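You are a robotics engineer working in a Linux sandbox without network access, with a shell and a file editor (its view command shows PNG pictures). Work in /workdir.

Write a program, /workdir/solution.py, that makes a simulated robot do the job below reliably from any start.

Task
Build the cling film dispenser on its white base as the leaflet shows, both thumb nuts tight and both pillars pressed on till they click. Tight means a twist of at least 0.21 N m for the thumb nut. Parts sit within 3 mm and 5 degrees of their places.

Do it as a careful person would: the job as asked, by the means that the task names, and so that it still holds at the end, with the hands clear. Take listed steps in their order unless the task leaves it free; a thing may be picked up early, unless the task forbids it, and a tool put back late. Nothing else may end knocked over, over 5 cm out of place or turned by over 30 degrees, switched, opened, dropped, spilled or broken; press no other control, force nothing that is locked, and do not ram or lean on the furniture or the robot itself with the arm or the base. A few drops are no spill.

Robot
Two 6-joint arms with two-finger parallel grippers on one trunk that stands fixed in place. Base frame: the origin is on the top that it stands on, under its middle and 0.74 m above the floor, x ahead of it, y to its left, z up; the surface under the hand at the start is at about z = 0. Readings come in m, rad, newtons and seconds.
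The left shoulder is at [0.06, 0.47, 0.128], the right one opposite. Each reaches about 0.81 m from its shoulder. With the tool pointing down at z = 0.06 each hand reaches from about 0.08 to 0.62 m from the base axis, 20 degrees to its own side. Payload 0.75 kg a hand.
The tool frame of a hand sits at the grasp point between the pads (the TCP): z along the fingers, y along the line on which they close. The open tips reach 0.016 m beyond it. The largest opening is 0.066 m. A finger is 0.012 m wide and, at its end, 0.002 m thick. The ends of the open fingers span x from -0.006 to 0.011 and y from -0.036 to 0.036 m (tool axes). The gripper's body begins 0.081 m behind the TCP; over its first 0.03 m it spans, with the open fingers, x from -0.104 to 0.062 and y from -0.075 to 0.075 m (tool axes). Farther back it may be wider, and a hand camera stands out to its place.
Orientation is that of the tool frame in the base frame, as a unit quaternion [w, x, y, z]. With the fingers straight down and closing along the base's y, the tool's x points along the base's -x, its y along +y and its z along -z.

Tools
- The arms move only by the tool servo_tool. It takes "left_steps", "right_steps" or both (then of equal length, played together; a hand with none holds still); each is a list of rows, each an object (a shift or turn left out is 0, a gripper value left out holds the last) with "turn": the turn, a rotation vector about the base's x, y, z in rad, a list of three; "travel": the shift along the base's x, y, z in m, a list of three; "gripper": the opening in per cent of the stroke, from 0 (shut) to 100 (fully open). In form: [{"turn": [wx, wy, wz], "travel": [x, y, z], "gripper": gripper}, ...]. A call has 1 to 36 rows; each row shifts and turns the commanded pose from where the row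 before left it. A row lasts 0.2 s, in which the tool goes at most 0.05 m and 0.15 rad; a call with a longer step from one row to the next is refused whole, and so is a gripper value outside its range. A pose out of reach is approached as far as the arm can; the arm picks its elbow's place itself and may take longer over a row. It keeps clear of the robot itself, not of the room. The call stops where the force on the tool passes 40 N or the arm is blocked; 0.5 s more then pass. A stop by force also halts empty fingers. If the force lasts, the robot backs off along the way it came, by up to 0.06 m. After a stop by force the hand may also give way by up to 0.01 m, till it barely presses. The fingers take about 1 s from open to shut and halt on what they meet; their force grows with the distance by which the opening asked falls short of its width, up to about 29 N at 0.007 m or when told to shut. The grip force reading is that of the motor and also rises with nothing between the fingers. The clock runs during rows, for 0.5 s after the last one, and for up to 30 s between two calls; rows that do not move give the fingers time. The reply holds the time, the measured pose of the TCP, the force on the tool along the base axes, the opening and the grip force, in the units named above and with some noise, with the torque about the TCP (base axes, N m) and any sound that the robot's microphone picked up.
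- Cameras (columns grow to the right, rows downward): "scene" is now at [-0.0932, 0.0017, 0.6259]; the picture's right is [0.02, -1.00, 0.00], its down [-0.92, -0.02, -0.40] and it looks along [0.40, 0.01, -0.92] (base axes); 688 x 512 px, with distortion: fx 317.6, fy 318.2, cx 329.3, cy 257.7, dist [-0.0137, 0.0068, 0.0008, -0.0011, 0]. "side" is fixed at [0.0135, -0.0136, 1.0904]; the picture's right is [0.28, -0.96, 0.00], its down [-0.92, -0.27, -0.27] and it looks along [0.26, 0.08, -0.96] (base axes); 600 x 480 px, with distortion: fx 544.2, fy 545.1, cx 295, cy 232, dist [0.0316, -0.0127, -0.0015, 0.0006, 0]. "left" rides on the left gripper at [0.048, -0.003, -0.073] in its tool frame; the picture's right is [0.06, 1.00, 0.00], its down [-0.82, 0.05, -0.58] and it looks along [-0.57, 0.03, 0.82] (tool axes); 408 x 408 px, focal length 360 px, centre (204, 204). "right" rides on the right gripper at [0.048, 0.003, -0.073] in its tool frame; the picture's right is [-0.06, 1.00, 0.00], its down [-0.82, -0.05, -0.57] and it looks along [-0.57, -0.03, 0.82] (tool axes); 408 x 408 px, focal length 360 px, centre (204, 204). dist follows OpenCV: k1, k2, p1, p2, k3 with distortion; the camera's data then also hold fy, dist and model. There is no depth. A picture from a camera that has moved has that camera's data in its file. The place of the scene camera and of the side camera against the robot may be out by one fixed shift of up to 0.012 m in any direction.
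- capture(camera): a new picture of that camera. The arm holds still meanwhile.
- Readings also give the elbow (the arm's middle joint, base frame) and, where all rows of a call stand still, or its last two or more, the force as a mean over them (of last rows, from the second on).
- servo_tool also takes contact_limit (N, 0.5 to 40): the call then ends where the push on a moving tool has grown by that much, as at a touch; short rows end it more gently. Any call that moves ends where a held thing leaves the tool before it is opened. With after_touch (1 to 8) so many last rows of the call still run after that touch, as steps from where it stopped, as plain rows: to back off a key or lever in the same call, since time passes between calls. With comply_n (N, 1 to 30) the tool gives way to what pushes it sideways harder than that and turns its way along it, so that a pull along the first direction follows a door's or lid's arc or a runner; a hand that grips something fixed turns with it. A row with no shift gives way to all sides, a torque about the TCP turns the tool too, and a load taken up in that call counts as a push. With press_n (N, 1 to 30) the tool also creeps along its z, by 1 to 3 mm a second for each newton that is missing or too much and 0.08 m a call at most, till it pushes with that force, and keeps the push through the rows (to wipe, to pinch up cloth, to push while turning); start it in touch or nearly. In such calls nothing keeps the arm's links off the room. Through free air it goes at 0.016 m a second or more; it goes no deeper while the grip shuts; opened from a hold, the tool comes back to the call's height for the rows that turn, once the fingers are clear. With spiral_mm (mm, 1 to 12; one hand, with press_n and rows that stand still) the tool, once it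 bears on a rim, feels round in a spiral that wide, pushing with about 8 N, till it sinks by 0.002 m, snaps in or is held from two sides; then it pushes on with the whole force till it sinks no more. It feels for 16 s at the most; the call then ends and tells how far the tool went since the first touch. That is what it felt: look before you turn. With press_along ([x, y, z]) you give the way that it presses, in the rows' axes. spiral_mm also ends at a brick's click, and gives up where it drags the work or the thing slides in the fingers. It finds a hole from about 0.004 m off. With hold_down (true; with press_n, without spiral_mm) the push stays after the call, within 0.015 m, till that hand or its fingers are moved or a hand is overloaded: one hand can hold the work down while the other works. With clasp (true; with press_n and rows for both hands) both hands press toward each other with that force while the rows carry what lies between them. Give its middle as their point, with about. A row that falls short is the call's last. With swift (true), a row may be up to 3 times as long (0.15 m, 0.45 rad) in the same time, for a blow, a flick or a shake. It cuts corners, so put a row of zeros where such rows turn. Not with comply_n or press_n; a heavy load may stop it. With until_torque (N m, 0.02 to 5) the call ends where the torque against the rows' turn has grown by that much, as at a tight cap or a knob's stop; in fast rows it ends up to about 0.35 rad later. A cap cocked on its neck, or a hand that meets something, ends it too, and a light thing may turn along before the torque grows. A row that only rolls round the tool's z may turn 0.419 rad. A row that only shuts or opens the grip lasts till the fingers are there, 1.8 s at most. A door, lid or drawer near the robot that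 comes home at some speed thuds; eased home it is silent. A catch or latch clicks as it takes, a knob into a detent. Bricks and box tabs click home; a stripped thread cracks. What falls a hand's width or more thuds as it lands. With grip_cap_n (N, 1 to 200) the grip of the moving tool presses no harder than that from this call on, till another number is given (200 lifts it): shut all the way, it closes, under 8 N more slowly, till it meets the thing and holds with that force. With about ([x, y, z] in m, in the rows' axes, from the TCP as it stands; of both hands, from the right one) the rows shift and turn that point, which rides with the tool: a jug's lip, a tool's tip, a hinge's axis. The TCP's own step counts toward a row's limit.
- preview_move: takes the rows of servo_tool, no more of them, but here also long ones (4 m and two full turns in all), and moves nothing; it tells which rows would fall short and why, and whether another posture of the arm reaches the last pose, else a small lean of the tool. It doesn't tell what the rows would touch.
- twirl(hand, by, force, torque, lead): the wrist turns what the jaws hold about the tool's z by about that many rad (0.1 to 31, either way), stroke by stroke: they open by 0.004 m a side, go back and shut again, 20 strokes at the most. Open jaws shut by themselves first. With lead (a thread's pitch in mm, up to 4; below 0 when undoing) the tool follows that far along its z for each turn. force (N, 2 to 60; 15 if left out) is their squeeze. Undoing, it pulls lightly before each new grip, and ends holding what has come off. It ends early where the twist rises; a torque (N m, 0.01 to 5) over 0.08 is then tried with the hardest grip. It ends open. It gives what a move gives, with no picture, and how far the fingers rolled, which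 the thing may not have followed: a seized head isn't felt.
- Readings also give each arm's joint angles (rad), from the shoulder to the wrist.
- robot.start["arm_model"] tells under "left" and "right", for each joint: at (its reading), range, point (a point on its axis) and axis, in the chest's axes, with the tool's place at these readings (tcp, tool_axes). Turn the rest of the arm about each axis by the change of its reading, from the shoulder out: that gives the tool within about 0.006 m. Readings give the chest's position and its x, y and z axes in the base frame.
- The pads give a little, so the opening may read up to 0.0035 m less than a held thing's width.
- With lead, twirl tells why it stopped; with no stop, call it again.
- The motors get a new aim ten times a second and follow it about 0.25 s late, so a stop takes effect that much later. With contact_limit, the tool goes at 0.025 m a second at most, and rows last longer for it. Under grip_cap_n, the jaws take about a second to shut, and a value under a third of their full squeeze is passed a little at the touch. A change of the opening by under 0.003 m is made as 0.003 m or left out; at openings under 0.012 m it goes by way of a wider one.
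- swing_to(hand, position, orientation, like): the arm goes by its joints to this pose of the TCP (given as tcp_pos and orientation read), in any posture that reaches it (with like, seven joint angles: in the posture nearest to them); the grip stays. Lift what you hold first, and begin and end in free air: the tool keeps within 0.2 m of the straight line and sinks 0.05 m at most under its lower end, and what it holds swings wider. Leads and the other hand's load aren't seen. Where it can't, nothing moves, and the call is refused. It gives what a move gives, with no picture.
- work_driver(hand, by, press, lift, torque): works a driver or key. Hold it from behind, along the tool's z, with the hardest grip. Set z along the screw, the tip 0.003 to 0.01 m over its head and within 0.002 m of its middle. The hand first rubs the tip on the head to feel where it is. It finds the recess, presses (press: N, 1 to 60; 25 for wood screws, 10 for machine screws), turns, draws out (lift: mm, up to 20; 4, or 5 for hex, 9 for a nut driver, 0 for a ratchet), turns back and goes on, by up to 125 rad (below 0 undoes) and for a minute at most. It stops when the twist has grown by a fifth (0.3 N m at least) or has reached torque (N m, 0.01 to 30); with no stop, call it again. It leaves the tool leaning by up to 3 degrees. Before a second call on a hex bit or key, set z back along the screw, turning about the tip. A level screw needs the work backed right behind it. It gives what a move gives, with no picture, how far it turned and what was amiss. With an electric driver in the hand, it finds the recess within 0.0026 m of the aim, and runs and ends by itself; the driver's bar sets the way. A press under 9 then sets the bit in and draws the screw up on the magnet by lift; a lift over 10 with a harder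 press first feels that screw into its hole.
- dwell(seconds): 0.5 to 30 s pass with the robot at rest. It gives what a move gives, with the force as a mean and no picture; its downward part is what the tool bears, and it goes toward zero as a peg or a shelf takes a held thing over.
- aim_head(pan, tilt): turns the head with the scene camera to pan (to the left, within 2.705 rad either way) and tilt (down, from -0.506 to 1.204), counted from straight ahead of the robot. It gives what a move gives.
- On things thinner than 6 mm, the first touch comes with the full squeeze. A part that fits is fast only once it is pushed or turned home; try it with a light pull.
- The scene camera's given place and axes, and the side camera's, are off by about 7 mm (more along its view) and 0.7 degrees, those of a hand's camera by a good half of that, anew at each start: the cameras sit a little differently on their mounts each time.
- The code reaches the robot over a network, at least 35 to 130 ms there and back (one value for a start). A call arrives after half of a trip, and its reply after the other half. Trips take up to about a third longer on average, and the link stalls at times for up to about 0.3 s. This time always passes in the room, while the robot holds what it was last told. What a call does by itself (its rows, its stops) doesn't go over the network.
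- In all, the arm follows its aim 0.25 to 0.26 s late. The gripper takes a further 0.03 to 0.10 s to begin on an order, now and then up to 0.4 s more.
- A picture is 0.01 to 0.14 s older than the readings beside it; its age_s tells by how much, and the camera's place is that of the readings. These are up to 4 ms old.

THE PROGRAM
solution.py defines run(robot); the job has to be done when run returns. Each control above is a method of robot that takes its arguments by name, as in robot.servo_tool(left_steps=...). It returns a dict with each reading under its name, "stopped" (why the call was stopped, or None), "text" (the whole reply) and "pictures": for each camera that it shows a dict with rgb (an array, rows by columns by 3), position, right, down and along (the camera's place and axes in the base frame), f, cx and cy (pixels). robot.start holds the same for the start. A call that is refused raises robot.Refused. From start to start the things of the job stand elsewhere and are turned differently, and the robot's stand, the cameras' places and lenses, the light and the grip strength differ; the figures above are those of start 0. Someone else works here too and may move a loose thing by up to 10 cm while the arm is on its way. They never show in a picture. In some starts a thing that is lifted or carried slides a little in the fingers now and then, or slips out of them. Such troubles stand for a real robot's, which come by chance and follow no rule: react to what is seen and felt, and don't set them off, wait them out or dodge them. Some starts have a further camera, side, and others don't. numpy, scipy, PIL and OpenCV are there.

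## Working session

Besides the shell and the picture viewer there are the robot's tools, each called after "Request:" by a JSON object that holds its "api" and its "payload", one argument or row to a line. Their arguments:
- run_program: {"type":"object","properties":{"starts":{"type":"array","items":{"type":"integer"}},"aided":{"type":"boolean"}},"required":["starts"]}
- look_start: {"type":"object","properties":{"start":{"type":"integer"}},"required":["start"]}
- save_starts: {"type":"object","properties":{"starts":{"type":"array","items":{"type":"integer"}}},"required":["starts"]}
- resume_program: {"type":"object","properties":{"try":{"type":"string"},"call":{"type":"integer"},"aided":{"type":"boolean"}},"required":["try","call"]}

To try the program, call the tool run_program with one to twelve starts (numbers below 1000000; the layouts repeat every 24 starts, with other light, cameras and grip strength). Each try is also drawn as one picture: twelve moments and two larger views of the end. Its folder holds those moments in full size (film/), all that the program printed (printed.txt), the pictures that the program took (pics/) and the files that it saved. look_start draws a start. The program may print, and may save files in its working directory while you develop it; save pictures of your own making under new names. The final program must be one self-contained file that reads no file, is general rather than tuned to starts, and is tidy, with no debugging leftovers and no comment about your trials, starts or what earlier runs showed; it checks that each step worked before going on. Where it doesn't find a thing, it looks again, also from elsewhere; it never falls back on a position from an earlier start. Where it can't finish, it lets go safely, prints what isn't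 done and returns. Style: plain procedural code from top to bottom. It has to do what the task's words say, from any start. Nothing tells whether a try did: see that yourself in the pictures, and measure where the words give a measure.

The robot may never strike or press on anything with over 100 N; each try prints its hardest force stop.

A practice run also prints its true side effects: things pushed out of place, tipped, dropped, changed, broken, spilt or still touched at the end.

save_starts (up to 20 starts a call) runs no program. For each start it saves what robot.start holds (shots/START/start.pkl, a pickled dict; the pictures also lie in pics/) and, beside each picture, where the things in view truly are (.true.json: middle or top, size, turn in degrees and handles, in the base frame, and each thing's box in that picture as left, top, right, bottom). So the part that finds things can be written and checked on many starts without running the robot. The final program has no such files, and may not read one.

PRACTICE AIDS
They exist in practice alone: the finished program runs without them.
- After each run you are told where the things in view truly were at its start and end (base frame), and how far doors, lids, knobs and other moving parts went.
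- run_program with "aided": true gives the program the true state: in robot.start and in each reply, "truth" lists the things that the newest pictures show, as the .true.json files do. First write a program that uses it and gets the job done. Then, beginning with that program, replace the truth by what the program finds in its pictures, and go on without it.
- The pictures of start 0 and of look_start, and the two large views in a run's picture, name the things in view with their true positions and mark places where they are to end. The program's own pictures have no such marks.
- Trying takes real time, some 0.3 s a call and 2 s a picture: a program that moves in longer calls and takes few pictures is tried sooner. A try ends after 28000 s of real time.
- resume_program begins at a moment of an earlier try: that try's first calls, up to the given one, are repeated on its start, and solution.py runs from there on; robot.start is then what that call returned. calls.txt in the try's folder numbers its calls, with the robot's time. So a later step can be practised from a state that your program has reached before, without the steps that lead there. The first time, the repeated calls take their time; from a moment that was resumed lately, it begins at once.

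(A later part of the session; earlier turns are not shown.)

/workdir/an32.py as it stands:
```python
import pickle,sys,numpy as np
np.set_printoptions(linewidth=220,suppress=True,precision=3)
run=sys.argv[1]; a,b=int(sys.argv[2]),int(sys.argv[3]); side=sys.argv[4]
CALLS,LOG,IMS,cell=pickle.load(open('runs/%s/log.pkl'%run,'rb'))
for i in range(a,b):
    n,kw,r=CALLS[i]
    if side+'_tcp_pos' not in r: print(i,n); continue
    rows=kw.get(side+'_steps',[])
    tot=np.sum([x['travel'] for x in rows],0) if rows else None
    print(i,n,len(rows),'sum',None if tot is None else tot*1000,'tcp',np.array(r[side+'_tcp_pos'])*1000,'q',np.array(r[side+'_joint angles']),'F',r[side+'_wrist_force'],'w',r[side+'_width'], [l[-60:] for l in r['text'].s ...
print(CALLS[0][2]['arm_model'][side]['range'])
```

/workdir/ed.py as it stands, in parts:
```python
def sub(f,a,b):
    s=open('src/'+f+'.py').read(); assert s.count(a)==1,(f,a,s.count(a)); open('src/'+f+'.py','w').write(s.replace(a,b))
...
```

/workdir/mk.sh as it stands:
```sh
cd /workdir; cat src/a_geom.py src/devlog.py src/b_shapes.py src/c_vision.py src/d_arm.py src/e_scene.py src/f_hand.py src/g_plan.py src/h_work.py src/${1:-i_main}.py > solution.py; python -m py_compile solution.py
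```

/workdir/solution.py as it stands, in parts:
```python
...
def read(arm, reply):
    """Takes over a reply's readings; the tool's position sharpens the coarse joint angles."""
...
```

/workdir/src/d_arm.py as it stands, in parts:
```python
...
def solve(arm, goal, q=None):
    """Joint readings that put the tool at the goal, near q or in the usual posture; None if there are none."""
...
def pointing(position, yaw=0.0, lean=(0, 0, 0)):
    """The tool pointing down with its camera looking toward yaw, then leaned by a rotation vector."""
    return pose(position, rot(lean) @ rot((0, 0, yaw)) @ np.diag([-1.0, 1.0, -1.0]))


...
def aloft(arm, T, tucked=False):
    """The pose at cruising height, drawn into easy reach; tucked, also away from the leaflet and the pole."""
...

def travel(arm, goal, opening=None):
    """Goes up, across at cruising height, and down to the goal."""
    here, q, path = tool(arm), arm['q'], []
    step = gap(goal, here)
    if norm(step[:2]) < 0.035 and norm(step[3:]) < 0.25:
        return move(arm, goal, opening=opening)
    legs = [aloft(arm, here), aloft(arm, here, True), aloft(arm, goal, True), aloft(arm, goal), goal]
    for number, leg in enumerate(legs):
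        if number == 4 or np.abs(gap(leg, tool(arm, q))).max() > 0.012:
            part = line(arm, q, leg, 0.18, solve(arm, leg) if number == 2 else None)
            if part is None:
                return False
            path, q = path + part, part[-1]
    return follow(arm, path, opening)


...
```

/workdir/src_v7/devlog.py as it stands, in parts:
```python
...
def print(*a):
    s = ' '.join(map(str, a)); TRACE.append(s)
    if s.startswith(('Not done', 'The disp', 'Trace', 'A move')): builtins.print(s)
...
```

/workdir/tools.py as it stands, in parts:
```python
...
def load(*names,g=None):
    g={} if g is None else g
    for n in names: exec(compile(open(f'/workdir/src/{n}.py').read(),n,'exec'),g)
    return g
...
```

```bash
cd /workdir && python an32.py 028_start13 60 80 right; tail -40 runs/028_start5/trace.txt
```

```text
60 servo_tool 3 sum [-0.322 -0.207  0.212] tcp [ 423.5 -306.7   74.1] q [0.382 0.351 0.    1.628 0.084 1.346 0.412] F [1.6, 0.6, -1.2] w 0.0185 []
61 servo_tool 3 sum [0. 0. 0.] tcp [ 423.1 -306.7   74.3] q [0.382 0.351 0.    1.628 0.084 1.347 0.412] F [1.7, 0.8, 0.2] w 0.0055 []
62 capture
63 servo_tool 10 sum [-0.882 -0.271 45.085] tcp [ 423.4 -306.7  117.9] q [0.382 0.307 0.    1.543 0.082 1.484 0.424] F [3.2, 1.2, -1.1] w 0.0055 []
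64 servo_tool 15 sum [  6.556  47.362 -44.616] tcp [ 430.2 -261.7   73.2] q [ 0.674  0.782  0.     1.072 -0.382  1.974  0.789] F [-4.6, -4.0, -1.5] w 0.0055 []
65 servo_tool 5 sum [0. 0. 0.] tcp [ 430.1 -261.7   73.3] q [ 0.675  0.782  0.     1.072 -0.382  1.974  0.789] F [-1.5, -0.2, -0.4] w 0.05 []
66 servo_tool 10 sum [-1.175 -1.646 50.573] tcp [ 429.6 -260.9  124. ] q [ 0.677  0.733  0.     0.99  -0.407  2.093  0.733] F [0.3, -0.3, -1.1] w 0.05 []
67 servo_tool 3 sum [0. 0. 0.] tcp [ 429.3 -260.9  124.3] q [ 0.677  0.733  0.     0.99  -0.407  2.094  0.733] F [-0.1, 0.1, 0.0] w 0.0 []
68 dwell 0 sum None tcp [ 429.3 -260.9  124.4] q [ 0.677  0.731  0.     0.99  -0.407  2.094  0.733] F [-0.2, -0.7, -0.7] w 0.0 []
69 capture
70 servo_tool 2 sum [-0.476  0.585  0.635] tcp [ 429.  -261.1  124.7] q [ 0.677  0.731  0.     0.99  -0.407  2.098  0.733] F [-2.8, -2.9, -1.3] w 0.0 []
71 servo_tool 3 sum [0. 0. 0.] tcp [ 428.9 -261.1  124.7] q [ 0.677  0.731  0.     0.99  -0.407  2.098  0.733] F [1.0, 0.4, 0.0] w 0.011 []
72 servo_tool 3 sum [0. 0. 0.] tcp [ 428.9 -261.1  124.7] q [ 0.677  0.731  0.     0.99  -0.407  2.098  0.733] F [0.4, 0.5, 0.5] w 0.066 []
73 capture
74 servo_tool 3 sum [0. 0. 0.] tcp [ 428.9 -261.2  124.7] q [ 0.677  0.731  0.     0.99  -0.407  2.098  0.733] F [0.6, 0.8, -0.3] w 0.066 []
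75 capture
76 servo_tool 3 sum [0. 0. 0.] tcp [ 428.9 -261.2  124.7] q [ 0.677  0.731  0.     0.99  -0.407  2.098  0.733] F [0.9, -0.1, -0.6] w 0.066 []
77 capture
78 aim_head 0 sum None tcp [ 428.9 -261.2  124.7] q [ 0.677  0.731  0.     0.99  -0.407  2.098  0.733] F [0.3, 0.5, 0.7] w 0.066 []
79 capture
[[-3.05433, 3.05433], [-1.81514, 1.22173], [0.0, 0.0], [0.03491, 3.10669], [-3.05433, 3.05433], [-1.8326, 2.19911], [-3.05433, 3.05433]]
   options []
  look over bracket (0.4, np.float64(0.12)) [] 156
NO PLAN
survey rin(260,-367,97;0.1) bra(431,-345,158;0.1) pil(246,-205,0;0.2) pil(246,-151,0;0.3) nut(161,-172,0;0.2) nut(178,-229,-1;0.2) rod(458,405,100;0.1) rod(290,367,101;0.2) fil(530,419,100;0.2) rol(343,379,101;0.1) rol(404,393,102;0.2)
carry right bracket cost 1.7  lean 0.0 q [0.28 0.23 1.79 0.04 1.1  0.64] [0.94 0.63 1.11 0.04 1.38 0.94] 159
CARRY FAILED   159
NOT BUILT  160
survey rin(260,-367,97;0.1) bra(431,-345,158;0.1) pil(246,-205,0;0.2) pil(246,-151,0;0.3) nut(161,-172,0;0.2) nut(178,-229,-1;0.2) rod(459,402,101;0.1) rod(290,367,101;0.2) fil(534,421,107;0.2) rol(343,379,101;0.1) rol(404,393,101;0.2)
carry right bracket cost 2.1  lean 10.0 q [0.22 0.32 1.67 0.15 1.28 0.56] [0.89 0.72 0.96 0.18 1.56 0.88] 161
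CARRY FAILED   161
NOT BUILT  162
survey rin(261,-367,97;0.1) pil(246,-205,0;0.2) pil(246,-151,0;0.3) nut(161,-172,0;0.2) nut(178,-229,-1;0.2) rod(458,405,101;0.1) rod(290,367,101;0.2) fil(534,421,107;0.2) rol(343,379,101;0.1) rol(404,393,101;0.2)
   options []
  look over bracket (0.15, np.float64(0.12)) [] 171
   options []
  look over bracket (0.22, np.float64(0.36)) [] 173
   options []
  look over bracket (0.45, np.float64(0.4)) [] 175
   options []
  look over bracket (0.4, np.float64(0.12)) [] 177
NO PLAN
survey rin(261,-367,97;0.1) bra(431,-345,158;0.1) pil(246,-205,0;0.2) pil(246,-151,0;0.3) nut(161,-172,1;0.2) nut(178,-229,-1;0.2) rod(459,402,100;0.1) rod(290,367,101;0.2) fil(533,421,107;0.2) rol(343,380,101;0.1) rol(404,393,101;0.2)
carry right bracket cost 2.2  lean -10.0 q [ 0.33  0.16  1.91 -0.1   0.92 -2.36] [ 1.    0.55  1.25 -0.12  1.23 -2.1 ] 180
CARRY FAILED   180
NOT BUILT  181
survey rin(261,-367,97;0.1) bra(431,-345,158;0.1) pil(246,-205,0;0.2) pil(246,-151,0;0.2) nut(161,-172,1;0.1) nut(178,-229,-1;0.2) rod(458,405,100;0.1) rod(290,367,101;0.2) fil(530,429,98;0.2) rol(343,379,101;0.2) rol(404,393,101;0.2)
carry right bracket cost 2.4  lean -10.0 q [ 0.33  0.16  1.91 -0.1   0.93  0.78] [ 1.    0.55  1.25 -0.11  1.23  1.04] 182
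CARRY FAILED   182
NOT BUILT  183
survey rin(260,-367,97;0.1) pil(246,-205,0;0.2) pil(246,-151,0;0.2) nut(161,-172,1;0.1) nut(178,-229,-1;0.2) rod(458,405,100;0.1) rod(290,367,101;0.2) fil(533,421,107;0.2) rol(343,379,101;0.1) rol(404,393,101;0.2)
   options []
  look over bracket (0.15, np.float64(0.12)) [] 192
   options []
  look over bracket (0.22, np.float64(0.36)) [] 194
   options []
  look over bracket (0.45, np.float64(0.4)) [] 196
   options []
  look over bracket (0.4, np.float64(0.12)) [] 198
NO PLAN
Not done: right side bracket
```

```bash
cd /workdir && grep -n -B12 -A8 STOPPED runs/028_start7/trace.txt | cut -c1-260; cat tools.py | head -60
```

```text
13-  base right 0.96 [-3.61 -2.01  0.53] [-0.01  0.21  0.24]
14-  base right 0.92 [-1.23 -2.62 -1.42] [ 0.72 -0.73  0.66]
15-  base right 0.80 [0.86 0.34 0.08] [-0.12 -0.14 -0.11]
16-  base right 0.95 [-0.67 -0.41 -1.15] [-0.01 -0.25  0.16]
17-  base right 0.88 [ 0.34 -0.25 -0.29] [-0.11  0.12 -0.09]
18-right errors [ -3.53  -0.73   0.01  -4.1   -2.25  13.97   3.29   5.48 -47.32  -4.31 -25.84  -0.37  -0.3   -0.23  -2.44  -0.16   0.25] misfit [73.41 10.96  3.58  2.03 36.72  1.57  4.36  2.57]
19-survey rin(87,-233,97;0.1) bra(355,-252,2;0.0) bra(379,-323,160;0.1) pil(297,-150,0;0.3) pil(146,-108,0;0.3) nut(231,-158,0;0.1) nut(211,-220,-1;0.1) rod(408,378,58;0.1) rod(261,468,58;0.1) fil(475,347,59;0.2) rol(305,433,58;0.2) rol(368,419,58;0.2)
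20-carry right bracket cost 1.1 relay lean 10.0 q [ 0.67  0.08  2.02 -0.08  0.9   0.74] [ 1.09  0.65  1.08 -0.11  1.33  1.17] 40
21-  locate bracket 0.72 [-0.65 -0.   -0.09] [-0.15  0.23 -0.07] sd [0.24 0.12 0.31]
22-  gripped bracket w 5.5 [0.34 0.42 0.38] [ 0.46 -0.51 -0.02]
23-   fit_held bracket 0.7 0.74 [-0.33 -0.1  -0.13] [ 0.34 -0.21  0.12] w 5.5
24-   >> 51 servo_tool ['stops so far: 1, the hardest at 51 N', 'stopped in row 1 (right hand): the force on the tool passed its limit at 51 N (the readings are from after the stop); the commanded pose is now the measured one']
25:STOPPED stopped in row 1 (right hand): the force on the tool passed its limit at 51 N (the readings are from after the stop); the commanded pose is now the measured one
26-   >> 52 servo_tool ['stops so far: 1, the hardest at 51 N']
27-   >> 53 servo_tool ['stops so far: 1, the hardest at 51 N']
28-   >> 54 dwell ['stops so far: 1, the hardest at 51 N']
29-INJECT tip bracket [([0.358, -0.209, 0.039], 87.0, 0), ([0.374, -0.347, 0.039], -109.0, 0)] 56
30-CARRY FAILED   56
31-   >> 56 servo_tool ['stops so far: 1, the hardest at 51 N']
32-   >> 57 servo_tool ['stops so far: 1, the hardest at 51 N']
33-   >> 58 servo_tool ['stops so far: 1, the hardest at 51 N']
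import sys,pickle,cv2,numpy as np; sys.path.insert(0,'/workdir/src')
from PIL import Image
def caps(run):
    L=pickle.load(open(f'/workdir/runs/{run}/log.pkl','rb')); out=[]; last=L[0][2]
    for name,kw,r,x in L[1:]:
        if name=='capture': out.append(dict(cam=kw['camera'],pic=r['pictures'][kw['camera']],tag=x['tag'],r=last,truth=r.get('truth'),cmd=x['cmd']))
        elif 'left_tcp_pos' in r: last=r
    return L,out
def sheet(ims,path,cols=4,scale=1,labels=None):
    h,w=ims[0].shape[:2]; h=int(h*scale); w=int(w*scale)
    W=np.zeros((h*((len(ims)+cols-1)//cols),w*cols,3),np.uint8)
    for j,im in enumerate(ims):
        im=cv2.resize(np.ascontiguousarray(im),(w,h),interpolation=cv2.INTER_CUBIC if scale>=1 else cv2.INTER_AREA)
        cv2.putText(im,str(j if labels is None else labels[j]),(4,16),0,.55,(255,255,0),1)
        W[h*(j//cols):h*(j//cols+1),w*(j%cols):w*(j%cols+1)]=im
    Image.fromarray(W).save(path)
def load(*names,g=None):
    g={} if g is None else g
    for n in names: exec(compile(open(f'/workdir/src/{n}.py').read(),n,'exec'),g)
    return g
def draw(V,view,scale=2,crop=None,last=None):
    im=cv2.resize(np.clip(view['rgb'],0,255).astype(np.uint8),None,fx=scale,fy=scale,interpolation=cv2.INTER_CUBIC)
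    cs,_=cv2.findContours(cv2.resize(view['hidden'],None,fx=scale,fy=scale,interpolation=0),cv2.RETR_LIST,cv2.CHAIN_APPROX_NONE)
    cv2.drawContours(im,cs,-1,(255,0,255),1)
    for L in (last or ([view['last']] if 'last' in view else [])):
        points, normals, colours, edges, clear, miss, T=L
        px=V['project'](view,V['apply'](T,points))
        for p,c,m in zip(px,clear,miss):
            col=(0,255,255) if (c>.3 and abs(m)<1.3) else (255,0,0)
            cv2.circle(im,tuple(int(round(v*8)) for v in ((p+.5)*scale-.5)),8,col,-1,cv2.LINE_AA,3)
    return im
def darkmask(rgb):
    m=(cv2.GaussianBlur(rgb,(0,0),1).max(-1)<62).astype(np.uint8)
    return m
import json,glob
def truth(i):
    T={}
    for f in glob.glob(f'/workdir/shots/{i}/pics/*.true.json'):
        for t in json.load(open(f))['things']: T[(t['name'],tuple(t.get('centre') or t.get('top')))]=t
    return list(T.values())
```

```bash
cd /workdir && cat > e6.py <<'EOF'
from ed import *
sub('d_arm', '''def travel(arm, goal, opening=None):
''', '''def way_up(arm, T):
    """The two poses at cruising height over T; a tool that can't lean like that up there is set plumb."""
    legs = [aloft(arm, T), aloft(arm, T, True)]
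    if any(solve(arm, leg) is None for leg in legs):
        plumb = pointing(T[:3, 3], np.arctan2(-T[0, 1], T[1, 1]))
        legs = [aloft(arm, plumb), aloft(arm, plumb, True)]
    return legs


def travel(arm, goal, opening=None):
''')
sub('d_arm', '''    legs = [aloft(arm, here), aloft(arm, here, True), aloft(arm, goal, True), aloft(arm, goal), goal]
    for number, leg in enumerate(legs):
''', '''    for number, leg in enumerate(way_up(arm, here) + way_up(arm, goal)[::-1] + [goal]):
''')
EOF
cat ed.py; python e6.py; cat > an46.py <<'EOF'
from tools import *
import pickle
V=load('devlog','a_geom','b_shapes','c_vision','d_arm','e_scene','f_hand','g_plan','h_work')
for run in ('028_start13','028_start5'):
    C,L,I,cell=pickle.load(open(f'runs/{run}/log.pkl','rb'))
    arm=cell['arms']['right']; print(arm['q'])
    V['follow']=lambda arm,path,opening=None,**k: print(np.round(np.array([np.r_[V['tool'](arm,q)[:3,3],V['tool'](arm,q)[2,2],q] for q in path]),3)) or True
    print(V['park'](arm))
    T=V['pointing']((0,0,0),0.7,(0,0.2,0.)); print(np.arctan2(-T[0,1],T[1,1]))
EOF
python an46.py
```

```text
def sub(f,a,b):
    s=open('src/'+f+'.py').read(); assert s.count(a)==1,(f,a,s.count(a)); open('src/'+f+'.py','w').write(s.replace(a,b))
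def cut(f,a,b,new):
    s=open('src/'+f+'.py').read(); i=s.index(a); j=s.index(b,i) if b else len(s); open('src/'+f+'.py','w').write(s[:i]+new+s[j:])
[ 0.67687213  0.73080759  0.98987997 -0.40708736  2.09600602  0.73099998]
[[ 4.400e-01 -2.530e-01  1.220e-01 -7.470e-01  6.740e-01  7.120e-01
   1.004e+00 -3.940e-01  2.077e+00  7.310e-01]
 [ 4.400e-01 -2.530e-01  1.290e-01 -7.930e-01  6.640e-01  6.600e-01
   1.045e+00 -3.590e-01  2.024e+00  7.280e-01]
 [ 4.400e-01 -2.530e-01  1.390e-01 -8.550e-01  6.460e-01  5.820e-01
   1.105e+00 -3.050e-01  1.944e+00  7.190e-01]
 [ 4.400e-01 -2.530e-01  1.510e-01 -9.160e-01  6.210e-01  4.920e-01
   1.174e+00 -2.390e-01  1.848e+00  6.990e-01]
 [ 4.400e-01 -2.530e-01  1.640e-01 -9.620e-01  5.900e-01  4.030e-01
   1.243e+00 -1.660e-01  1.749e+00  6.680e-01]
 [ 4.400e-01 -2.530e-01  1.760e-01 -9.890e-01  5.580e-01  3.270e-01
   1.304e+00 -9.400e-02  1.661e+00  6.310e-01]
 [ 4.400e-01 -2.530e-01  1.850e-01 -9.990e-01  5.310e-01  2.720e-01
   1.349e+00 -3.500e-02  1.595e+00  5.960e-01]
 [ 4.400e-01 -2.530e-01  1.900e-01 -1.000e+00  5.140e-01  2.420e-01
   1.374e+00  1.000e-03  1.558e+00  5.730e-01]
 [ 4.340e-01 -2.530e-01  1.900e-01 -1.000e+00  5.210e-01  2.250e-01
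   1.400e+00  1.000e-03  1.551e+00  5.800e-01]
 [ 4.190e-01 -2.530e-01  1.900e-01 -1.000e+00  5.390e-01  1.800e-01
   1.462e+00  0.000e+00  1.533e+00  5.980e-01]
 [ 4.020e-01 -2.530e-01  1.900e-01 -1.000e+00  5.610e-01  1.310e-01
   1.529e+00  0.000e+00  1.516e+00  6.200e-01]
 [ 3.900e-01 -2.530e-01  1.900e-01 -1.000e+00  5.770e-01  9.800e-02
   1.573e+00  0.000e+00  1.505e+00  6.360e-01]
 [ 3.880e-01 -2.570e-01  1.910e-01 -1.000e+00  5.710e-01  8.500e-02
   1.585e+00  0.000e+00  1.505e+00  6.280e-01]
 [ 3.840e-01 -2.680e-01  1.940e-01 -1.000e+00  5.520e-01  5.000e-02
   1.618e+00  0.000e+00  1.507e+00  6.030e-01]
 [ 3.760e-01 -2.870e-01  1.990e-01 -1.000e+00  5.190e-01 -4.000e-03
   1.667e+00  0.000e+00  1.512e+00  5.620e-01]
 [ 3.660e-01 -3.110e-01  2.060e-01 -1.000e+00  4.710e-01 -7.100e-02
   1.724e+00  1.000e-03  1.523e+00  5.030e-01]
 [ 3.540e-01 -3.380e-01  2.140e-01 -1.000e+00  4.090e-01 -1.460e-01
   1.779e+00  1.000e-03  1.542e+00  4.280e-01]
 [ 3.420e-01 -3.680e-01  2.220e-01 -1.000e+00  3.330e-01 -2.190e-01
   1.826e+00  1.000e-03  1.568e+00  3.390e-01]
 [ 3.300e-01 -3.970e-01  2.300e-01 -1.000e+00  2.470e-01 -2.850e-01
   1.861e+00  1.000e-03  1.598e+00  2.390e-01]
 [ 3.190e-01 -4.230e-01  2.370e-01 -1.000e+00  1.570e-01 -3.370e-01
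   1.883e+00  2.000e-03  1.628e+00  1.370e-01]
 [ 3.100e-01 -4.450e-01  2.430e-01 -1.000e+00  7.400e-02 -3.750e-01
   1.895e+00  2.000e-03  1.655e+00  4.300e-02]
 [ 3.040e-01 -4.610e-01  2.480e-01 -1.000e+00  9.000e-03 -3.980e-01
   1.898e+00  2.000e-03  1.674e+00 -2.900e-02]
 [ 3.000e-01 -4.700e-01  2.500e-01 -1.000e+00 -2.800e-02 -4.080e-01
   1.899e+00  2.000e-03  1.684e+00 -7.000e-02]
 [ 3.000e-01 -4.700e-01  2.500e-01 -1.000e+00 -2.800e-02 -4.080e-01
   1.899e+00  2.000e-03  1.684e+00 -7.000e-02]
 [ 3.000e-01 -4.700e-01  2.500e-01 -1.000e+00 -2.800e-02 -4.080e-01
   1.899e+00  2.000e-03  1.684e+00 -7.000e-02]]
True
0.6900967013529449
[ 0.55380068  0.70198995  1.01623086 -0.41164527  1.9902766   0.85299986]
[[ 4.560e-01 -2.950e-01  1.260e-01 -7.630e-01  5.490e-01  6.810e-01
   1.031e+00 -3.940e-01  1.970e+00  8.540e-01]
 [ 4.560e-01 -2.950e-01  1.340e-01 -8.170e-01  5.320e-01  6.220e-01
   1.072e+00 -3.430e-01  1.912e+00  8.530e-01]
 [ 4.560e-01 -2.950e-01  1.460e-01 -8.860e-01  5.050e-01  5.370e-01
   1.131e+00 -2.670e-01  1.827e+00  8.440e-01]
 [ 4.560e-01 -2.950e-01  1.600e-01 -9.460e-01  4.690e-01  4.440e-01
   1.198e+00 -1.770e-01  1.729e+00  8.230e-01]
 [ 4.560e-01 -2.950e-01  1.730e-01 -9.830e-01  4.280e-01  3.600e-01
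   1.261e+00 -8.400e-02  1.635e+00  7.910e-01]
 [ 4.560e-01 -2.950e-01  1.840e-01 -9.980e-01  3.920e-01  2.970e-01
   1.311e+00 -5.000e-03  1.562e+00  7.570e-01]
 [ 4.560e-01 -2.950e-01  1.900e-01 -1.000e+00  3.700e-01  2.620e-01
   1.340e+00  4.300e-02  1.521e+00  7.330e-01]
 [ 4.510e-01 -2.950e-01  1.900e-01 -1.000e+00  3.740e-01  2.450e-01
   1.365e+00  4.300e-02  1.513e+00  7.380e-01]
 [ 4.370e-01 -2.950e-01  1.900e-01 -1.000e+00  3.870e-01  1.990e-01
   1.430e+00  4.300e-02  1.494e+00  7.500e-01]
 [ 4.180e-01 -2.950e-01  1.900e-01 -1.000e+00  4.040e-01  1.410e-01
   1.510e+00  4.300e-02  1.472e+00  7.680e-01]
 [ 4.010e-01 -2.950e-01  1.900e-01 -1.000e+00  4.220e-01  8.800e-02
   1.580e+00  4.300e-02  1.455e+00  7.860e-01]
 [ 3.900e-01 -2.950e-01  1.900e-01 -1.000e+00  4.340e-01  5.500e-02
   1.622e+00  4.300e-02  1.446e+00  7.980e-01]
 [ 3.890e-01 -2.980e-01  1.910e-01 -1.000e+00  4.290e-01  4.700e-02
   1.629e+00  4.300e-02  1.447e+00  7.870e-01]
 [ 3.840e-01 -3.060e-01  1.940e-01 -1.000e+00  4.140e-01  2.300e-02
   1.649e+00  4.300e-02  1.451e+00  7.550e-01]
 [ 3.780e-01 -3.190e-01  1.980e-01 -1.000e+00  3.880e-01 -1.500e-02
   1.680e+00  4.300e-02  1.458e+00  7.020e-01]
 [ 3.690e-01 -3.360e-01  2.040e-01 -1.000e+00  3.530e-01 -6.300e-02
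   1.716e+00  4.300e-02  1.469e+00  6.300e-01]
 [ 3.590e-01 -3.550e-01  2.110e-01 -1.000e+00  3.060e-01 -1.170e-01
   1.754e+00  4.300e-02  1.486e+00  5.420e-01]
 [ 3.480e-01 -3.770e-01  2.180e-01 -1.000e+00  2.510e-01 -1.720e-01
   1.788e+00  4.300e-02  1.507e+00  4.400e-01]
 [ 3.370e-01 -3.990e-01  2.250e-01 -1.000e+00  1.880e-01 -2.250e-01
   1.815e+00  4.300e-02  1.532e+00  3.300e-01]
 [ 3.260e-01 -4.190e-01  2.330e-01 -1.000e+00  1.210e-01 -2.710e-01
   1.835e+00  4.400e-02  1.559e+00  2.190e-01]
 [ 3.170e-01 -4.380e-01  2.390e-01 -1.000e+00  5.600e-02 -3.070e-01
   1.847e+00  4.400e-02  1.583e+00  1.140e-01]
 [ 3.090e-01 -4.530e-01  2.440e-01 -1.000e+00 -1.000e-03 -3.340e-01
   1.853e+00  4.400e-02  1.604e+00  2.400e-02]
 [ 3.030e-01 -4.640e-01  2.480e-01 -1.000e+00 -4.500e-02 -3.510e-01
   1.855e+00  4.400e-02  1.619e+00 -4.300e-02]
 [ 3.000e-01 -4.700e-01  2.500e-01 -1.000e+00 -6.900e-02 -3.590e-01
   1.855e+00  4.400e-02  1.627e+00 -8.000e-02]
 [ 3.000e-01 -4.700e-01  2.500e-01 -1.000e+00 -6.900e-02 -3.590e-01
   1.855e+00  4.400e-02  1.627e+00 -8.000e-02]
 [ 3.000e-01 -4.700e-01  2.500e-01 -1.000e+00 -6.900e-02 -3.590e-01
   1.855e+00  4.400e-02  1.627e+00 -8.000e-02]]
True
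0.6900967013529449
```

```bash
cd /workdir && cp -r src src_v8 && bash mk.sh && python -c "import ast;ast.parse(open('solution.py').read())" && grep -c INJECT solution.py
```

```text
0
```

Request:
{"api": "run_program", "payload": {
  "starts": [103,104,105,106,107,108,109,110,111,112,113,114]
}}

```text
start 103: the program ran to its end; ended at 1632 s after 762 calls; force stops 0; side effects: none; picture: runs/029_start103/film.png
truly, at the start (base frame, m): side bracket middle [0.358, -0.218, 0.039], turned 93.0 degrees; side bracket middle [0.374, -0.347, 0.039], turned -109.0 degrees; cup ring middle [0.092, -0.23, 0.018], turned -83.0 degrees; roller middle [0.309, 0.435, 0.026], turned -121.0 degrees; guide rod middle [0.262, 0.464, 0.026], turned -121.0 degrees; roller middle [0.362, 0.403, 0.026], turned -121.0 degrees; guide rod middle [0.409, 0.375, 0.026], turned -121.0 degrees; narrow film roll middle [0.471, 0.338, 0.037], turned -121.0 degrees; thumb nut middle [0.237, -0.155, 0.01], turned -91.0 degrees; pillar middle [0.151, -0.105, 0.029], turned -90.0 degrees; thumb nut middle [0.217, -0.216, 0.01], turned -94.0 degrees; pillar middle [0.301, -0.147, 0.029], turned -107.0 degrees; leaflet middle [0.558, -0.029, 0.133], turned -90.0 degrees; roller rack middle [0.371, 0.398, 0.016], turned -121.0 degrees; ring stand middle [0.092, -0.23, 0.007], turned -83.0 degrees
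truly, at the end (base frame, m): side bracket middle [0.367, 0.173, 0.049], turned 90.0 degrees; side bracket middle [0.366, -0.073, 0.049], turned -90.0 degrees; cup ring middle [0.242, 0.051, 0.059], turned -90.0 degrees; roller middle [0.345, 0.049, 0.077], turned 90.0 degrees; guide rod middle [0.314, 0.051, 0.077], turned 90.0 degrees; roller middle [0.388, 0.049, 0.077], turned 90.0 degrees; guide rod middle [0.42, 0.049, 0.077], turned 90.0 degrees; narrow film roll middle [0.367, 0.05, 0.113], turned 90.0 degrees; thumb nut middle [0.366, 0.188, 0.026], turned -111.0 degrees; pillar middle [0.242, 0.118, 0.039], turned -74.0 degrees; thumb nut middle [0.366, -0.088, 0.026], turned -81.0 degrees; pillar middle [0.242, -0.018, 0.039], turned -93.0 degrees; roller rack middle [0.37, 0.399, 0.016], turned -121.0 degrees; ring stand middle [0.092, -0.23, 0.007], turned -83.0 degrees
The dispenser is built.

start 104: the program ran to its end; ended at 1659 s after 763 calls; force stops 0; side effects: none; picture: runs/029_start104/film.png
truly, at the start (base frame, m): side bracket middle [0.372, -0.191, 0.039], turned 76.0 degrees; side bracket middle [0.46, -0.336, 0.039], turned -61.0 degrees; cup ring middle [0.28, -0.402, 0.018], turned -126.0 degrees; roller middle [0.302, 0.381, 0.026], turned -108.0 degrees; guide rod middle [0.25, 0.398, 0.026], turned -108.0 degrees; roller middle [0.361, 0.362, 0.026], turned -108.0 degrees; guide rod middle [0.414, 0.346, 0.026], turned -108.0 degrees; narrow film roll middle [0.483, 0.324, 0.037], turned -108.0 degrees; thumb nut middle [0.208, -0.183, 0.01], turned -72.0 degrees; pillar middle [0.271, -0.193, 0.029], turned -91.0 degrees; thumb nut middle [0.09, -0.148, 0.01], turned -57.0 degrees; pillar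 middle [0.141, -0.23, 0.029], turned -72.0 degrees; leaflet middle [0.568, -0.045, 0.133], turned -91.0 degrees; roller rack middle [0.372, 0.359, 0.016], turned -108.0 degrees; ring stand middle [0.28, -0.402, 0.007], turned -126.0 degrees
truly, at the end (base frame, m): side bracket middle [0.365, 0.173, 0.049], turned 90.0 degrees; side bracket middle [0.366, -0.073, 0.049], turned -90.0 degrees; cup ring middle [0.242, 0.05, 0.059], turned 90.0 degrees; roller middle [0.387, 0.05, 0.077], turned -90.0 degrees; guide rod middle [0.313, 0.051, 0.077], turned -90.0 degrees; roller middle [0.344, 0.048, 0.077], turned -90.0 degrees; guide rod middle [0.418, 0.05, 0.077], turned -90.0 degrees; narrow film roll middle [0.366, 0.049, 0.113], turned -90.0 degrees; thumb nut middle [0.366, -0.088, 0.026], turned -69.0 degrees; pillar middle [0.242, -0.018, 0.039], turned -77.0 degrees; thumb nut middle [0.366, 0.188, 0.026], turned -37.0 degrees; pillar middle [0.242, 0.118, 0.039], turned -71.0 degrees; ring stand middle [0.28, -0.402, 0.007], turned -126.0 degrees; roller rack middle [0.375, 0.358, 0.016], turned -108.0 degrees
The dispenser is built.

start 105: the program ran to its end; ended at 1534 s after 700 calls; force stops 0; side effects: none; picture: runs/029_start105/film.png
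truly, at the start (base frame, m): side bracket middle [0.365, -0.204, 0.039], turned 95.0 degrees; side bracket middle [0.498, -0.299, 0.039], turned -86.0 degrees; cup ring middle [0.24, -0.374, 0.018], turned -87.0 degrees; roller middle [0.291, 0.373, 0.026], turned -69.0 degrees; guide rod middle [0.24, 0.353, 0.026], turned -69.0 degrees; roller middle [0.349, 0.395, 0.026], turned -69.0 degrees; guide rod middle [0.4, 0.415, 0.026], turned -69.0 degrees; narrow film roll middle [0.468, 0.441, 0.037], turned -69.0 degrees; thumb nut middle [0.115, -0.126, 0.01], turned -61.0 degrees; pillar middle [0.134, -0.044, 0.029], turned -69.0 degrees; thumb nut middle [0.175, -0.214, 0.01], turned -74.0 degrees; pillar middle [0.248, -0.173, 0.029], turned -109.0 degrees; leaflet middle [0.56, -0.024, 0.133], turned -90.0 degrees; roller rack middle [0.359, 0.399, 0.016], turned -69.0 degrees; ring stand middle [0.24, -0.374, 0.007], turned -87.0 degrees
truly, at the end (base frame, m): side bracket middle [0.366, 0.173, 0.049], turned 90.0 degrees; side bracket middle [0.365, -0.073, 0.049], turned -90.0 degrees; cup ring middle [0.242, 0.05, 0.059], turned 90.0 degrees; roller middle [0.387, 0.05, 0.077], turned -90.0 degrees; guide rod middle [0.313, 0.051, 0.077], turned -90.0 degrees; roller middle [0.345, 0.049, 0.077], turned -90.0 degrees; guide rod middle [0.419, 0.049, 0.077], turned -90.0 degrees; narrow film roll middle [0.366, 0.049, 0.113], turned -90.0 degrees; thumb nut middle [0.366, 0.188, 0.026], turned -92.0 degrees; pillar middle [0.242, 0.118, 0.039], turned -46.0 degrees; thumb nut middle [0.366, -0.088, 0.026], turned -63.0 degrees; pillar middle [0.242, -0.018, 0.039], turned -109.0 degrees; roller rack middle [0.36, 0.399, 0.016], turned -69.0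 degrees; ring stand middle [0.24, -0.374, 0.007], turned -87.0 degrees
The dispenser is built.

start 106: the program ran to its end; ended at 1565 s after 752 calls; force stops 0; side effects: none; picture: runs/029_start106/film.png
truly, at the start (base frame, m): side bracket middle [0.362, -0.146, 0.039], turned 97.0 degrees; side bracket middle [0.471, -0.304, 0.039], turned -110.0 degrees; cup ring middle [0.168, -0.309, 0.018], turned -76.0 degrees; roller middle [0.34, 0.415, 0.026], turned -80.0 degrees; guide rod middle [0.285, 0.406, 0.026], turned -80.0 degrees; roller middle [0.401, 0.426, 0.026], turned -80.0 degrees; guide rod middle [0.455, 0.435, 0.026], turned -80.0 degrees; narrow film roll middle [0.526, 0.447, 0.037], turned -80.0 degrees; thumb nut middle [0.157, -0.113, 0.01], turned -97.0 degrees; pillar middle [0.139, -0.012, 0.029], turned -89.0 degrees; thumb nut middle [0.089, -0.113, 0.01], turned -60.0 degrees; pillar middle [0.249, -0.11, 0.029], turned -57.0 degrees; leaflet middle [0.572, 0.036, 0.133], turned -91.0 degrees; roller rack middle [0.411, 0.427, 0.016], turned -80.0 degrees; ring stand middle [0.168, -0.309, 0.007], turned -76.0 degrees
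truly, at the end (base frame, m): side bracket middle [0.366, 0.223, 0.049], turned 90.0 degrees; side bracket middle [0.366, -0.023, 0.049], turned -90.0 degrees; cup ring middle [0.242, 0.099, 0.059], turned 90.0 degrees; roller middle [0.388, 0.1, 0.077], turned -90.0 degrees; guide rod middle [0.313, 0.101, 0.077], turned -90.0 degrees; roller middle [0.344, 0.1, 0.077], turned -90.0 degrees; guide rod middle [0.419, 0.1, 0.077], turned -90.0 degrees; narrow film roll middle [0.366, 0.099, 0.113], turned -90.0 degrees; thumb nut middle [0.366, 0.238, 0.026], turned -60.0 degrees; pillar middle [0.242, 0.168, 0.039], turned -75.0 degrees; thumb nut middle [0.366, -0.038, 0.026], turned -46.0 degrees; pillar middle [0.242, 0.032, 0.039], turned -45.0 degrees; roller rack middle [0.41, 0.427, 0.016], turned -80.0 degrees; ring stand middle [0.169, -0.309, 0.007], turned -76.0 degrees
The dispenser is built.

start 107: the program ran to its end; ended at 1746 s after 817 calls; force stops 0; side effects: none; picture: runs/029_start107/film.png
truly, at the start (base frame, m): side bracket middle [0.377, -0.198, 0.039], turned 73.0 degrees; side bracket middle [0.457, -0.356, 0.039], turned -99.0 degrees; cup ring middle [0.258, -0.388, 0.018], turned -76.0 degrees; roller middle [0.347, 0.35, 0.026], turned -73.0 degrees; guide rod middle [0.294, 0.334, 0.026], turned -73.0 degrees; roller middle [0.406, 0.368, 0.026], turned -73.0 degrees; guide rod middle [0.459, 0.385, 0.026], turned -73.0 degrees; narrow film roll middle [0.528, 0.406, 0.037], turned -73.0 degrees; thumb nut middle [0.093, -0.068, 0.01], turned -110.0 degrees; pillar middle [0.243, -0.167, 0.029], turned -87.0 degrees; thumb nut middle [0.1, -0.211, 0.01], turned -91.0 degrees; pillar middle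 [0.149, -0.173, 0.029], turned -123.0 degrees; leaflet middle [0.574, -0.035, 0.133], turned -92.0 degrees; roller rack middle [0.416, 0.372, 0.016], turned -73.0 degrees; ring stand middle [0.258, -0.388, 0.007], turned -76.0 degrees
truly, at the end (base frame, m): side bracket middle [0.366, -0.073, 0.049], turned -90.0 degrees; side bracket middle [0.366, 0.174, 0.049], turned 90.0 degrees; cup ring middle [0.242, 0.05, 0.059], turned -90.0 degrees; roller middle [0.387, 0.05, 0.077], turned -90.0 degrees; guide rod middle [0.313, 0.051, 0.077], turned -90.0 degrees; roller middle [0.345, 0.05, 0.077], turned -90.0 degrees; guide rod middle [0.419, 0.05, 0.077], turned -90.0 degrees; narrow film roll middle [0.366, 0.05, 0.113], turned -90.0 degrees; thumb nut middle [0.366, 0.188, 0.026], turned -65.0 degrees; pillar middle [0.242, -0.018, 0.039], turned -72.0 degrees; thumb nut middle [0.366, -0.088, 0.026], turned -128.0 degrees; pillar middle [0.242, 0.118, 0.039], turned -118.0 degrees; ring stand middle [0.258, -0.388, 0.007], turned -76.0 degrees; roller rack middle [0.418, 0.372, 0.016], turned -73.0 degrees
The dispenser is built.

start 108: the program ran to its end; ended at 1630 s after 753 calls; force stops 0; side effects: none; picture: runs/029_start108/film.png
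truly, at the start (base frame, m): side bracket middle [0.377, -0.276, 0.039], turned 91.0 degrees; side bracket middle [0.441, -0.392, 0.039], turned -64.0 degrees; cup ring middle [0.244, -0.447, 0.018], turned -123.0 degrees; roller middle [0.244, 0.3, 0.026], turned -73.0 degrees; guide rod middle [0.192, 0.284, 0.026], turned -73.0 degrees; roller middle [0.303, 0.319, 0.026], turned -73.0 degrees; guide rod middle [0.356, 0.335, 0.026], turned -73.0 degrees; narrow film roll middle [0.425, 0.357, 0.037], turned -73.0 degrees; thumb nut middle [0.268, -0.265, 0.01], turned -119.0 degrees; pillar middle [0.245, -0.2, 0.029], turned -120.0 degrees; thumb nut middle [0.209, -0.265, 0.01], turned -92.0 degrees; pillar middle [0.156, -0.176, 0.029], turned -72.0 degrees; leaflet middle [0.573, -0.072, 0.133], turned -94.0 degrees; roller rack middle [0.314, 0.322, 0.016], turned -73.0 degrees; ring stand middle [0.244, -0.447, 0.007], turned -123.0 degrees
truly, at the end (base frame, m): side bracket middle [0.366, 0.123, 0.049], turned 90.0 degrees; side bracket middle [0.366, -0.122, 0.049], turned -90.0 degrees; cup ring middle [0.243, 0.001, 0.059], turned 90.0 degrees; roller middle [0.388, 0.0, 0.077], turned -90.0 degrees; guide rod middle [0.313, 0.001, 0.077], turned -90.0 degrees; roller middle [0.345, 0.001, 0.077], turned -90.0 degrees; guide rod middle [0.42, 0.001, 0.077], turned -90.0 degrees; narrow film roll middle [0.366, -0.001, 0.113], turned -90.0 degrees; thumb nut middle [0.366, -0.138, 0.026], turned -142.0 degrees; pillar middle [0.242, 0.068, 0.039], turned -108.0 degrees; thumb nut middle [0.366, 0.138, 0.026], turned -89.0 degrees; pillar middle [0.242, -0.068, 0.039], turned -72.0 degrees; ring stand middle [0.244, -0.447, 0.007], turned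 -123.0 degrees; roller rack middle [0.314, 0.322, 0.016], turned -73.0 degrees
The dispenser is built.

start 109: the program ran to its end; ended at 1621 s after 788 calls; force stops 0; side effects: none; picture: runs/029_start109/film.png
truly, at the start (base frame, m): side bracket middle [0.369, -0.222, 0.039], turned 83.0 degrees; side bracket middle [0.419, -0.334, 0.039], turned -95.0 degrees; cup ring middle [0.229, -0.366, 0.018], turned -86.0 degrees; roller middle [0.311, 0.418, 0.026], turned -117.0 degrees; guide rod middle [0.262, 0.443, 0.026], turned -117.0 degrees; roller middle [0.367, 0.39, 0.026], turned -117.0 degrees; guide rod middle [0.416, 0.365, 0.026], turned -117.0 degrees; narrow film roll middle [0.48, 0.332, 0.037], turned -117.0 degrees; thumb nut middle [0.156, -0.188, 0.01], turned -84.0 degrees; pillar middle [0.256, -0.169, 0.029], turned -105.0 degrees; thumb nut middle [0.195, -0.243, 0.01], turned -100.0 degrees; pillar middle [0.143, -0.114, 0.029], turned -95.0 degrees; leaflet middle [0.559, 0.001, 0.133], turned -90.0 degrees; roller rack middle [0.376, 0.385, 0.016], turned -117.0 degrees; ring stand middle [0.229, -0.366, 0.007], turned -86.0 degrees
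truly, at the end (base frame, m): side bracket middle [0.366, 0.174, 0.049], turned 90.0 degrees; side bracket middle [0.365, -0.072, 0.049], turned -90.0 degrees; cup ring middle [0.242, 0.051, 0.059], turned 90.0 degrees; roller middle [0.387, 0.05, 0.077], turned 90.0 degrees; guide rod middle [0.419, 0.044, 0.084], turned 90.0 degrees; roller middle [0.344, 0.049, 0.077], turned 90.0 degrees; guide rod middle [0.313, 0.05, 0.077], turned 90.0 degrees; narrow film roll middle [0.365, 0.05, 0.113], turned 90.0 degrees; thumb nut middle [0.366, -0.088, 0.026], turned -83.0 degrees; pillar middle [0.242, -0.018, 0.039], turned -109.0 degrees; thumb nut middle [0.366, 0.188, 0.026], turned -98.0 degrees; pillar middle [0.242, 0.118, 0.039], turned -66.0 degrees; ring stand middle [0.229, -0.366, 0.007], turned -86.0 degrees; roller rack middle [0.376, 0.385, 0.016], turned -117.0 degrees
The dispenser is built.

start 110: the program ran to its end; ended at 1492 s after 716 calls; force stops 0; side effects: none; picture: runs/029_start110/film.png
truly, at the start (base frame, m): side bracket middle [0.361, -0.24, 0.039], turned 87.0 degrees; side bracket middle [0.507, -0.343, 0.039], turned -94.0 degrees; cup ring middle [0.301, -0.397, 0.018], turned -123.0 degrees; roller middle [0.37, 0.378, 0.026], turned -104.0 degrees; guide rod middle [0.317, 0.391, 0.026], turned -104.0 degrees; roller middle [0.43, 0.362, 0.026], turned -104.0 degrees; guide rod middle [0.483, 0.349, 0.026], turned -104.0 degrees; narrow film roll middle [0.554, 0.331, 0.037], turned -104.0 degrees; thumb nut middle [0.11, -0.147, 0.01], turned -67.0 degrees; pillar middle [0.305, -0.146, 0.029], turned -77.0 degrees; thumb nut middle [0.199, -0.22, 0.01], turned -125.0 degrees; pillar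 middle [0.345, -0.155, 0.029], turned -90.0 degrees; leaflet middle [0.572, -0.008, 0.133], turned -91.0 degrees; roller rack middle [0.441, 0.36, 0.016], turned -104.0 degrees; ring stand middle [0.301, -0.397, 0.007], turned -123.0 degrees
truly, at the end (base frame, m): side bracket middle [0.366, 0.173, 0.049], turned 90.0 degrees; side bracket middle [0.366, -0.073, 0.049], turned -90.0 degrees; cup ring middle [0.242, 0.051, 0.059], turned -90.0 degrees; roller middle [0.387, 0.05, 0.077], turned -90.0 degrees; guide rod middle [0.418, 0.052, 0.077], turned -90.0 degrees; roller middle [0.345, 0.049, 0.077], turned -90.0 degrees; guide rod middle [0.313, 0.049, 0.077], turned -90.0 degrees; narrow film roll middle [0.366, 0.049, 0.113], turned -90.0 degrees; thumb nut middle [0.366, 0.188, 0.026], turned -100.0 degrees; pillar middle [0.242, 0.118, 0.039], turned -32.0 degrees; thumb nut middle [0.366, -0.088, 0.026], turned -177.0 degrees; pillar middle [0.242, -0.018, 0.039], turned -60.0 degrees; ring stand middle [0.301, -0.397, 0.007], turned -123.0 degrees; roller rack middle [0.443, 0.359, 0.016], turned -104.0 degrees
The dispenser is built.

start 111: the program ran to its end; ended at 1678 s after 794 calls; force stops 0; side effects: none; picture: runs/029_start111/film.png
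truly, at the start (base frame, m): side bracket middle [0.364, -0.18, 0.039], turned 92.0 degrees; side bracket middle [0.424, -0.372, 0.039], turned -121.0 degrees; cup ring middle [0.239, -0.39, 0.018], turned -55.0 degrees; roller middle [0.315, 0.387, 0.026], turned -78.0 degrees; guide rod middle [0.261, 0.376, 0.026], turned -78.0 degrees; roller middle [0.375, 0.4, 0.026], turned -78.0 degrees; guide rod middle [0.429, 0.411, 0.026], turned -78.0 degrees; narrow film roll middle [0.5, 0.426, 0.037], turned -78.0 degrees; thumb nut middle [0.261, -0.241, 0.01], turned -107.0 degrees; pillar middle [0.15, -0.145, 0.029], turned -76.0 degrees; thumb nut middle [0.235, -0.156, 0.01], turned -66.0 degrees; pillar middle [0.141, -0.201, 0.029], turned -124.0 degrees; roller rack middle [0.386, 0.402, 0.016], turned -78.0 degrees; leaflet middle [0.572, 0.018, 0.133], turned -94.0 degrees; ring stand middle [0.239, -0.39, 0.007], turned -55.0 degrees
truly, at the end (base frame, m): side bracket middle [0.366, 0.172, 0.049], turned 90.0 degrees; side bracket middle [0.366, -0.072, 0.049], turned -90.0 degrees; cup ring middle [0.242, 0.051, 0.059], turned 90.0 degrees; roller middle [0.388, 0.049, 0.077], turned -90.0 degrees; guide rod middle [0.314, 0.049, 0.077], turned -90.0 degrees; roller middle [0.345, 0.05, 0.077], turned -90.0 degrees; guide rod middle [0.42, 0.049, 0.077], turned -90.0 degrees; narrow film roll middle [0.367, 0.05, 0.113], turned -90.0 degrees; thumb nut middle [0.366, -0.088, 0.026], turned -92.0 degrees; pillar middle [0.242, -0.018, 0.039], turned -75.0 degrees; thumb nut middle [0.366, 0.188, 0.026], turned -64.0 degrees; pillar middle [0.242, 0.118, 0.039], turned -120.0 degrees; ring stand middle [0.239, -0.39, 0.007], turned -55.0 degrees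; roller rack middle [0.387, 0.402, 0.016], turned -78.0 degrees
The dispenser is built.

start 112: the program ran to its end; ended at 1561 s after 711 calls; force stops 0; side effects: none; picture: runs/029_start112/film.png
truly, at the start (base frame, m): side bracket middle [0.378, -0.329, 0.039], turned 70.0 degrees; side bracket middle [0.411, -0.479, 0.039], turned -80.0 degrees; cup ring middle [0.25, -0.507, 0.018], turned -104.0 degrees; roller middle [0.214, 0.266, 0.026], turned -75.0 degrees; guide rod middle [0.161, 0.251, 0.026], turned -75.0 degrees; roller middle [0.273, 0.282, 0.026], turned -75.0 degrees; guide rod middle [0.326, 0.297, 0.026], turned -75.0 degrees; narrow film roll middle [0.396, 0.316, 0.037], turned -75.0 degrees; thumb nut middle [0.082, -0.178, 0.01], turned -88.0 degrees; pillar middle [0.252, -0.271, 0.029], turned -85.0 degrees; thumb nut middle [0.089, -0.285, 0.01], turned -58.0 degrees; pillar middle [0.135, -0.308, 0.029], turned -91.0 degrees; roller rack middle [0.284, 0.285, 0.016], turned -75.0 degrees; leaflet middle [0.574, -0.12, 0.133], turned -88.0 degrees; ring stand middle [0.25, -0.507, 0.007], turned -104.0 degrees
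truly, at the end (base frame, m): side bracket middle [0.366, 0.072, 0.049], turned 90.0 degrees; side bracket middle [0.365, -0.173, 0.049], turned -90.0 degrees; cup ring middle [0.242, -0.049, 0.059], turned -90.0 degrees; roller middle [0.387, -0.051, 0.077], turned -90.0 degrees; guide rod middle [0.419, -0.049, 0.077], turned -90.0 degrees; roller middle [0.344, -0.049, 0.077], turned -90.0 degrees; guide rod middle [0.313, -0.05, 0.077], turned -90.0 degrees; narrow film roll middle [0.366, -0.052, 0.113], turned -90.0 degrees; thumb nut middle [0.366, 0.088, 0.026], turned -129.0 degrees; pillar middle [0.242, 0.018, 0.039], turned -58.0 degrees; thumb nut middle [0.366, -0.188, 0.026], turned -160.0 degrees; pillar middle [0.242, -0.118, 0.039], turned -91.0 degrees; ring stand middle [0.25, -0.507, 0.007], turned -104.0 degrees; roller rack middle [0.285, 0.286, 0.016], turned -75.0 degrees
The dispenser is built.

start 113: the program ran to its end; ended at 1628 s after 767 calls; force stops 0; side effects: none; picture: runs/029_start113/film.png
truly, at the start (base frame, m): side bracket middle [0.367, -0.294, 0.039], turned 83.0 degrees; side bracket middle [0.426, -0.458, 0.039], turned -113.0 degrees; cup ring middle [0.246, -0.471, 0.018], turned -95.0 degrees; roller middle [0.192, 0.264, 0.026], turned -79.0 degrees; guide rod middle [0.138, 0.253, 0.026], turned -79.0 degrees; roller middle [0.253, 0.276, 0.026], turned -79.0 degrees; guide rod middle [0.307, 0.287, 0.026], turned -79.0 degrees; narrow film roll middle [0.377, 0.301, 0.037], turned -79.0 degrees; thumb nut middle [0.095, -0.225, 0.01], turned -110.0 degrees; pillar middle [0.268, -0.283, 0.029], turned -88.0 degrees; thumb nut middle [0.107, -0.28, 0.01], turned -81.0 degrees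; pillar middle [0.244, -0.331, 0.029], turned -109.0 degrees; roller rack middle [0.263, 0.279, 0.016], turned -79.0 degrees; leaflet middle [0.579, -0.144, 0.133], turned -88.0 degrees; ring stand middle [0.246, -0.471, 0.007], turned -95.0 degrees
truly, at the end (base frame, m): side bracket middle [0.366, 0.072, 0.049], turned 90.0 degrees; side bracket middle [0.365, -0.173, 0.049], turned -90.0 degrees; cup ring middle [0.243, -0.05, 0.059], turned -90.0 degrees; roller middle [0.387, -0.05, 0.077], turned -90.0 degrees; guide rod middle [0.419, -0.05, 0.077], turned -90.0 degrees; roller middle [0.345, -0.05, 0.077], turned -90.0 degrees; guide rod middle [0.313, -0.05, 0.077], turned -90.0 degrees; narrow film roll middle [0.366, -0.051, 0.113], turned -90.0 degrees; thumb nut middle [0.366, 0.088, 0.026], turned -116.0 degrees; pillar middle [0.242, 0.018, 0.039], turned -59.0 degrees; thumb nut middle [0.366, -0.188, 0.026], turned -106.0 degrees; pillar middle [0.242, -0.118, 0.039], turned -81.0 degrees; ring stand middle [0.246, -0.471, 0.007], turned -95.0 degrees; roller rack middle [0.263, 0.279, 0.016], turned -79.0 degrees; leaflet middle [0.579, -0.144, 0.133], turned -88.0 degrees
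The dispenser is built.

start 114: the program ran to its end; ended at 1494 s after 671 calls; force stops 0; side effects: none; picture: runs/029_start114/film.png
truly, at the start (base frame, m): side bracket middle [0.376, -0.301, 0.039], turned 98.0 degrees; side bracket middle [0.456, -0.41, 0.039], turned -78.0 degrees; cup ring middle [0.293, -0.504, 0.018], turned -92.0 degrees; roller middle [0.245, 0.297, 0.026], turned -81.0 degrees; guide rod middle [0.19, 0.288, 0.026], turned -81.0 degrees; roller middle [0.306, 0.306, 0.026], turned -81.0 degrees; guide rod middle [0.36, 0.314, 0.026], turned -81.0 degrees; narrow film roll middle [0.432, 0.325, 0.037], turned -81.0 degrees; thumb nut middle [0.061, -0.137, 0.01], turned -63.0 degrees; pillar middle [0.271, -0.264, 0.029], turned -67.0 degrees; thumb nut middle [0.192, -0.327, 0.01], turned -102.0 degrees; pillar middle [0.258, -0.349, 0.029], turned -63.0 degrees; leaflet middle [0.584, -0.095, 0.133], turned -89.0 degrees; roller rack middle [0.317, 0.308, 0.016], turned -81.0 degrees; ring stand middle [0.293, -0.504, 0.007], turned -92.0 degrees
truly, at the end (base frame, m): side bracket middle [0.366, 0.073, 0.049], turned 91.0 degrees; side bracket middle [0.365, -0.173, 0.049], turned -89.0 degrees; cup ring middle [0.242, -0.049, 0.059], turned 90.0 degrees; roller middle [0.387, -0.05, 0.077], turned -90.0 degrees; guide rod middle [0.313, -0.049, 0.077], turned -90.0 degrees; roller middle [0.345, -0.052, 0.077], turned -90.0 degrees; guide rod middle [0.419, -0.05, 0.077], turned -90.0 degrees; narrow film roll middle [0.366, -0.052, 0.113], turned -90.0 degrees; thumb nut middle [0.366, 0.088, 0.026], turned -66.0 degrees; pillar middle [0.242, 0.018, 0.039], turned -39.0 degrees; thumb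 nut middle [0.366, -0.188, 0.026], turned -99.0 degrees; pillar middle [0.242, -0.118, 0.039], turned -33.0 degrees; ring stand middle [0.293, -0.504, 0.007], turned -92.0 degrees; roller rack middle [0.318, 0.308, 0.016], turned -81.0 degrees
The dispenser is built.
```

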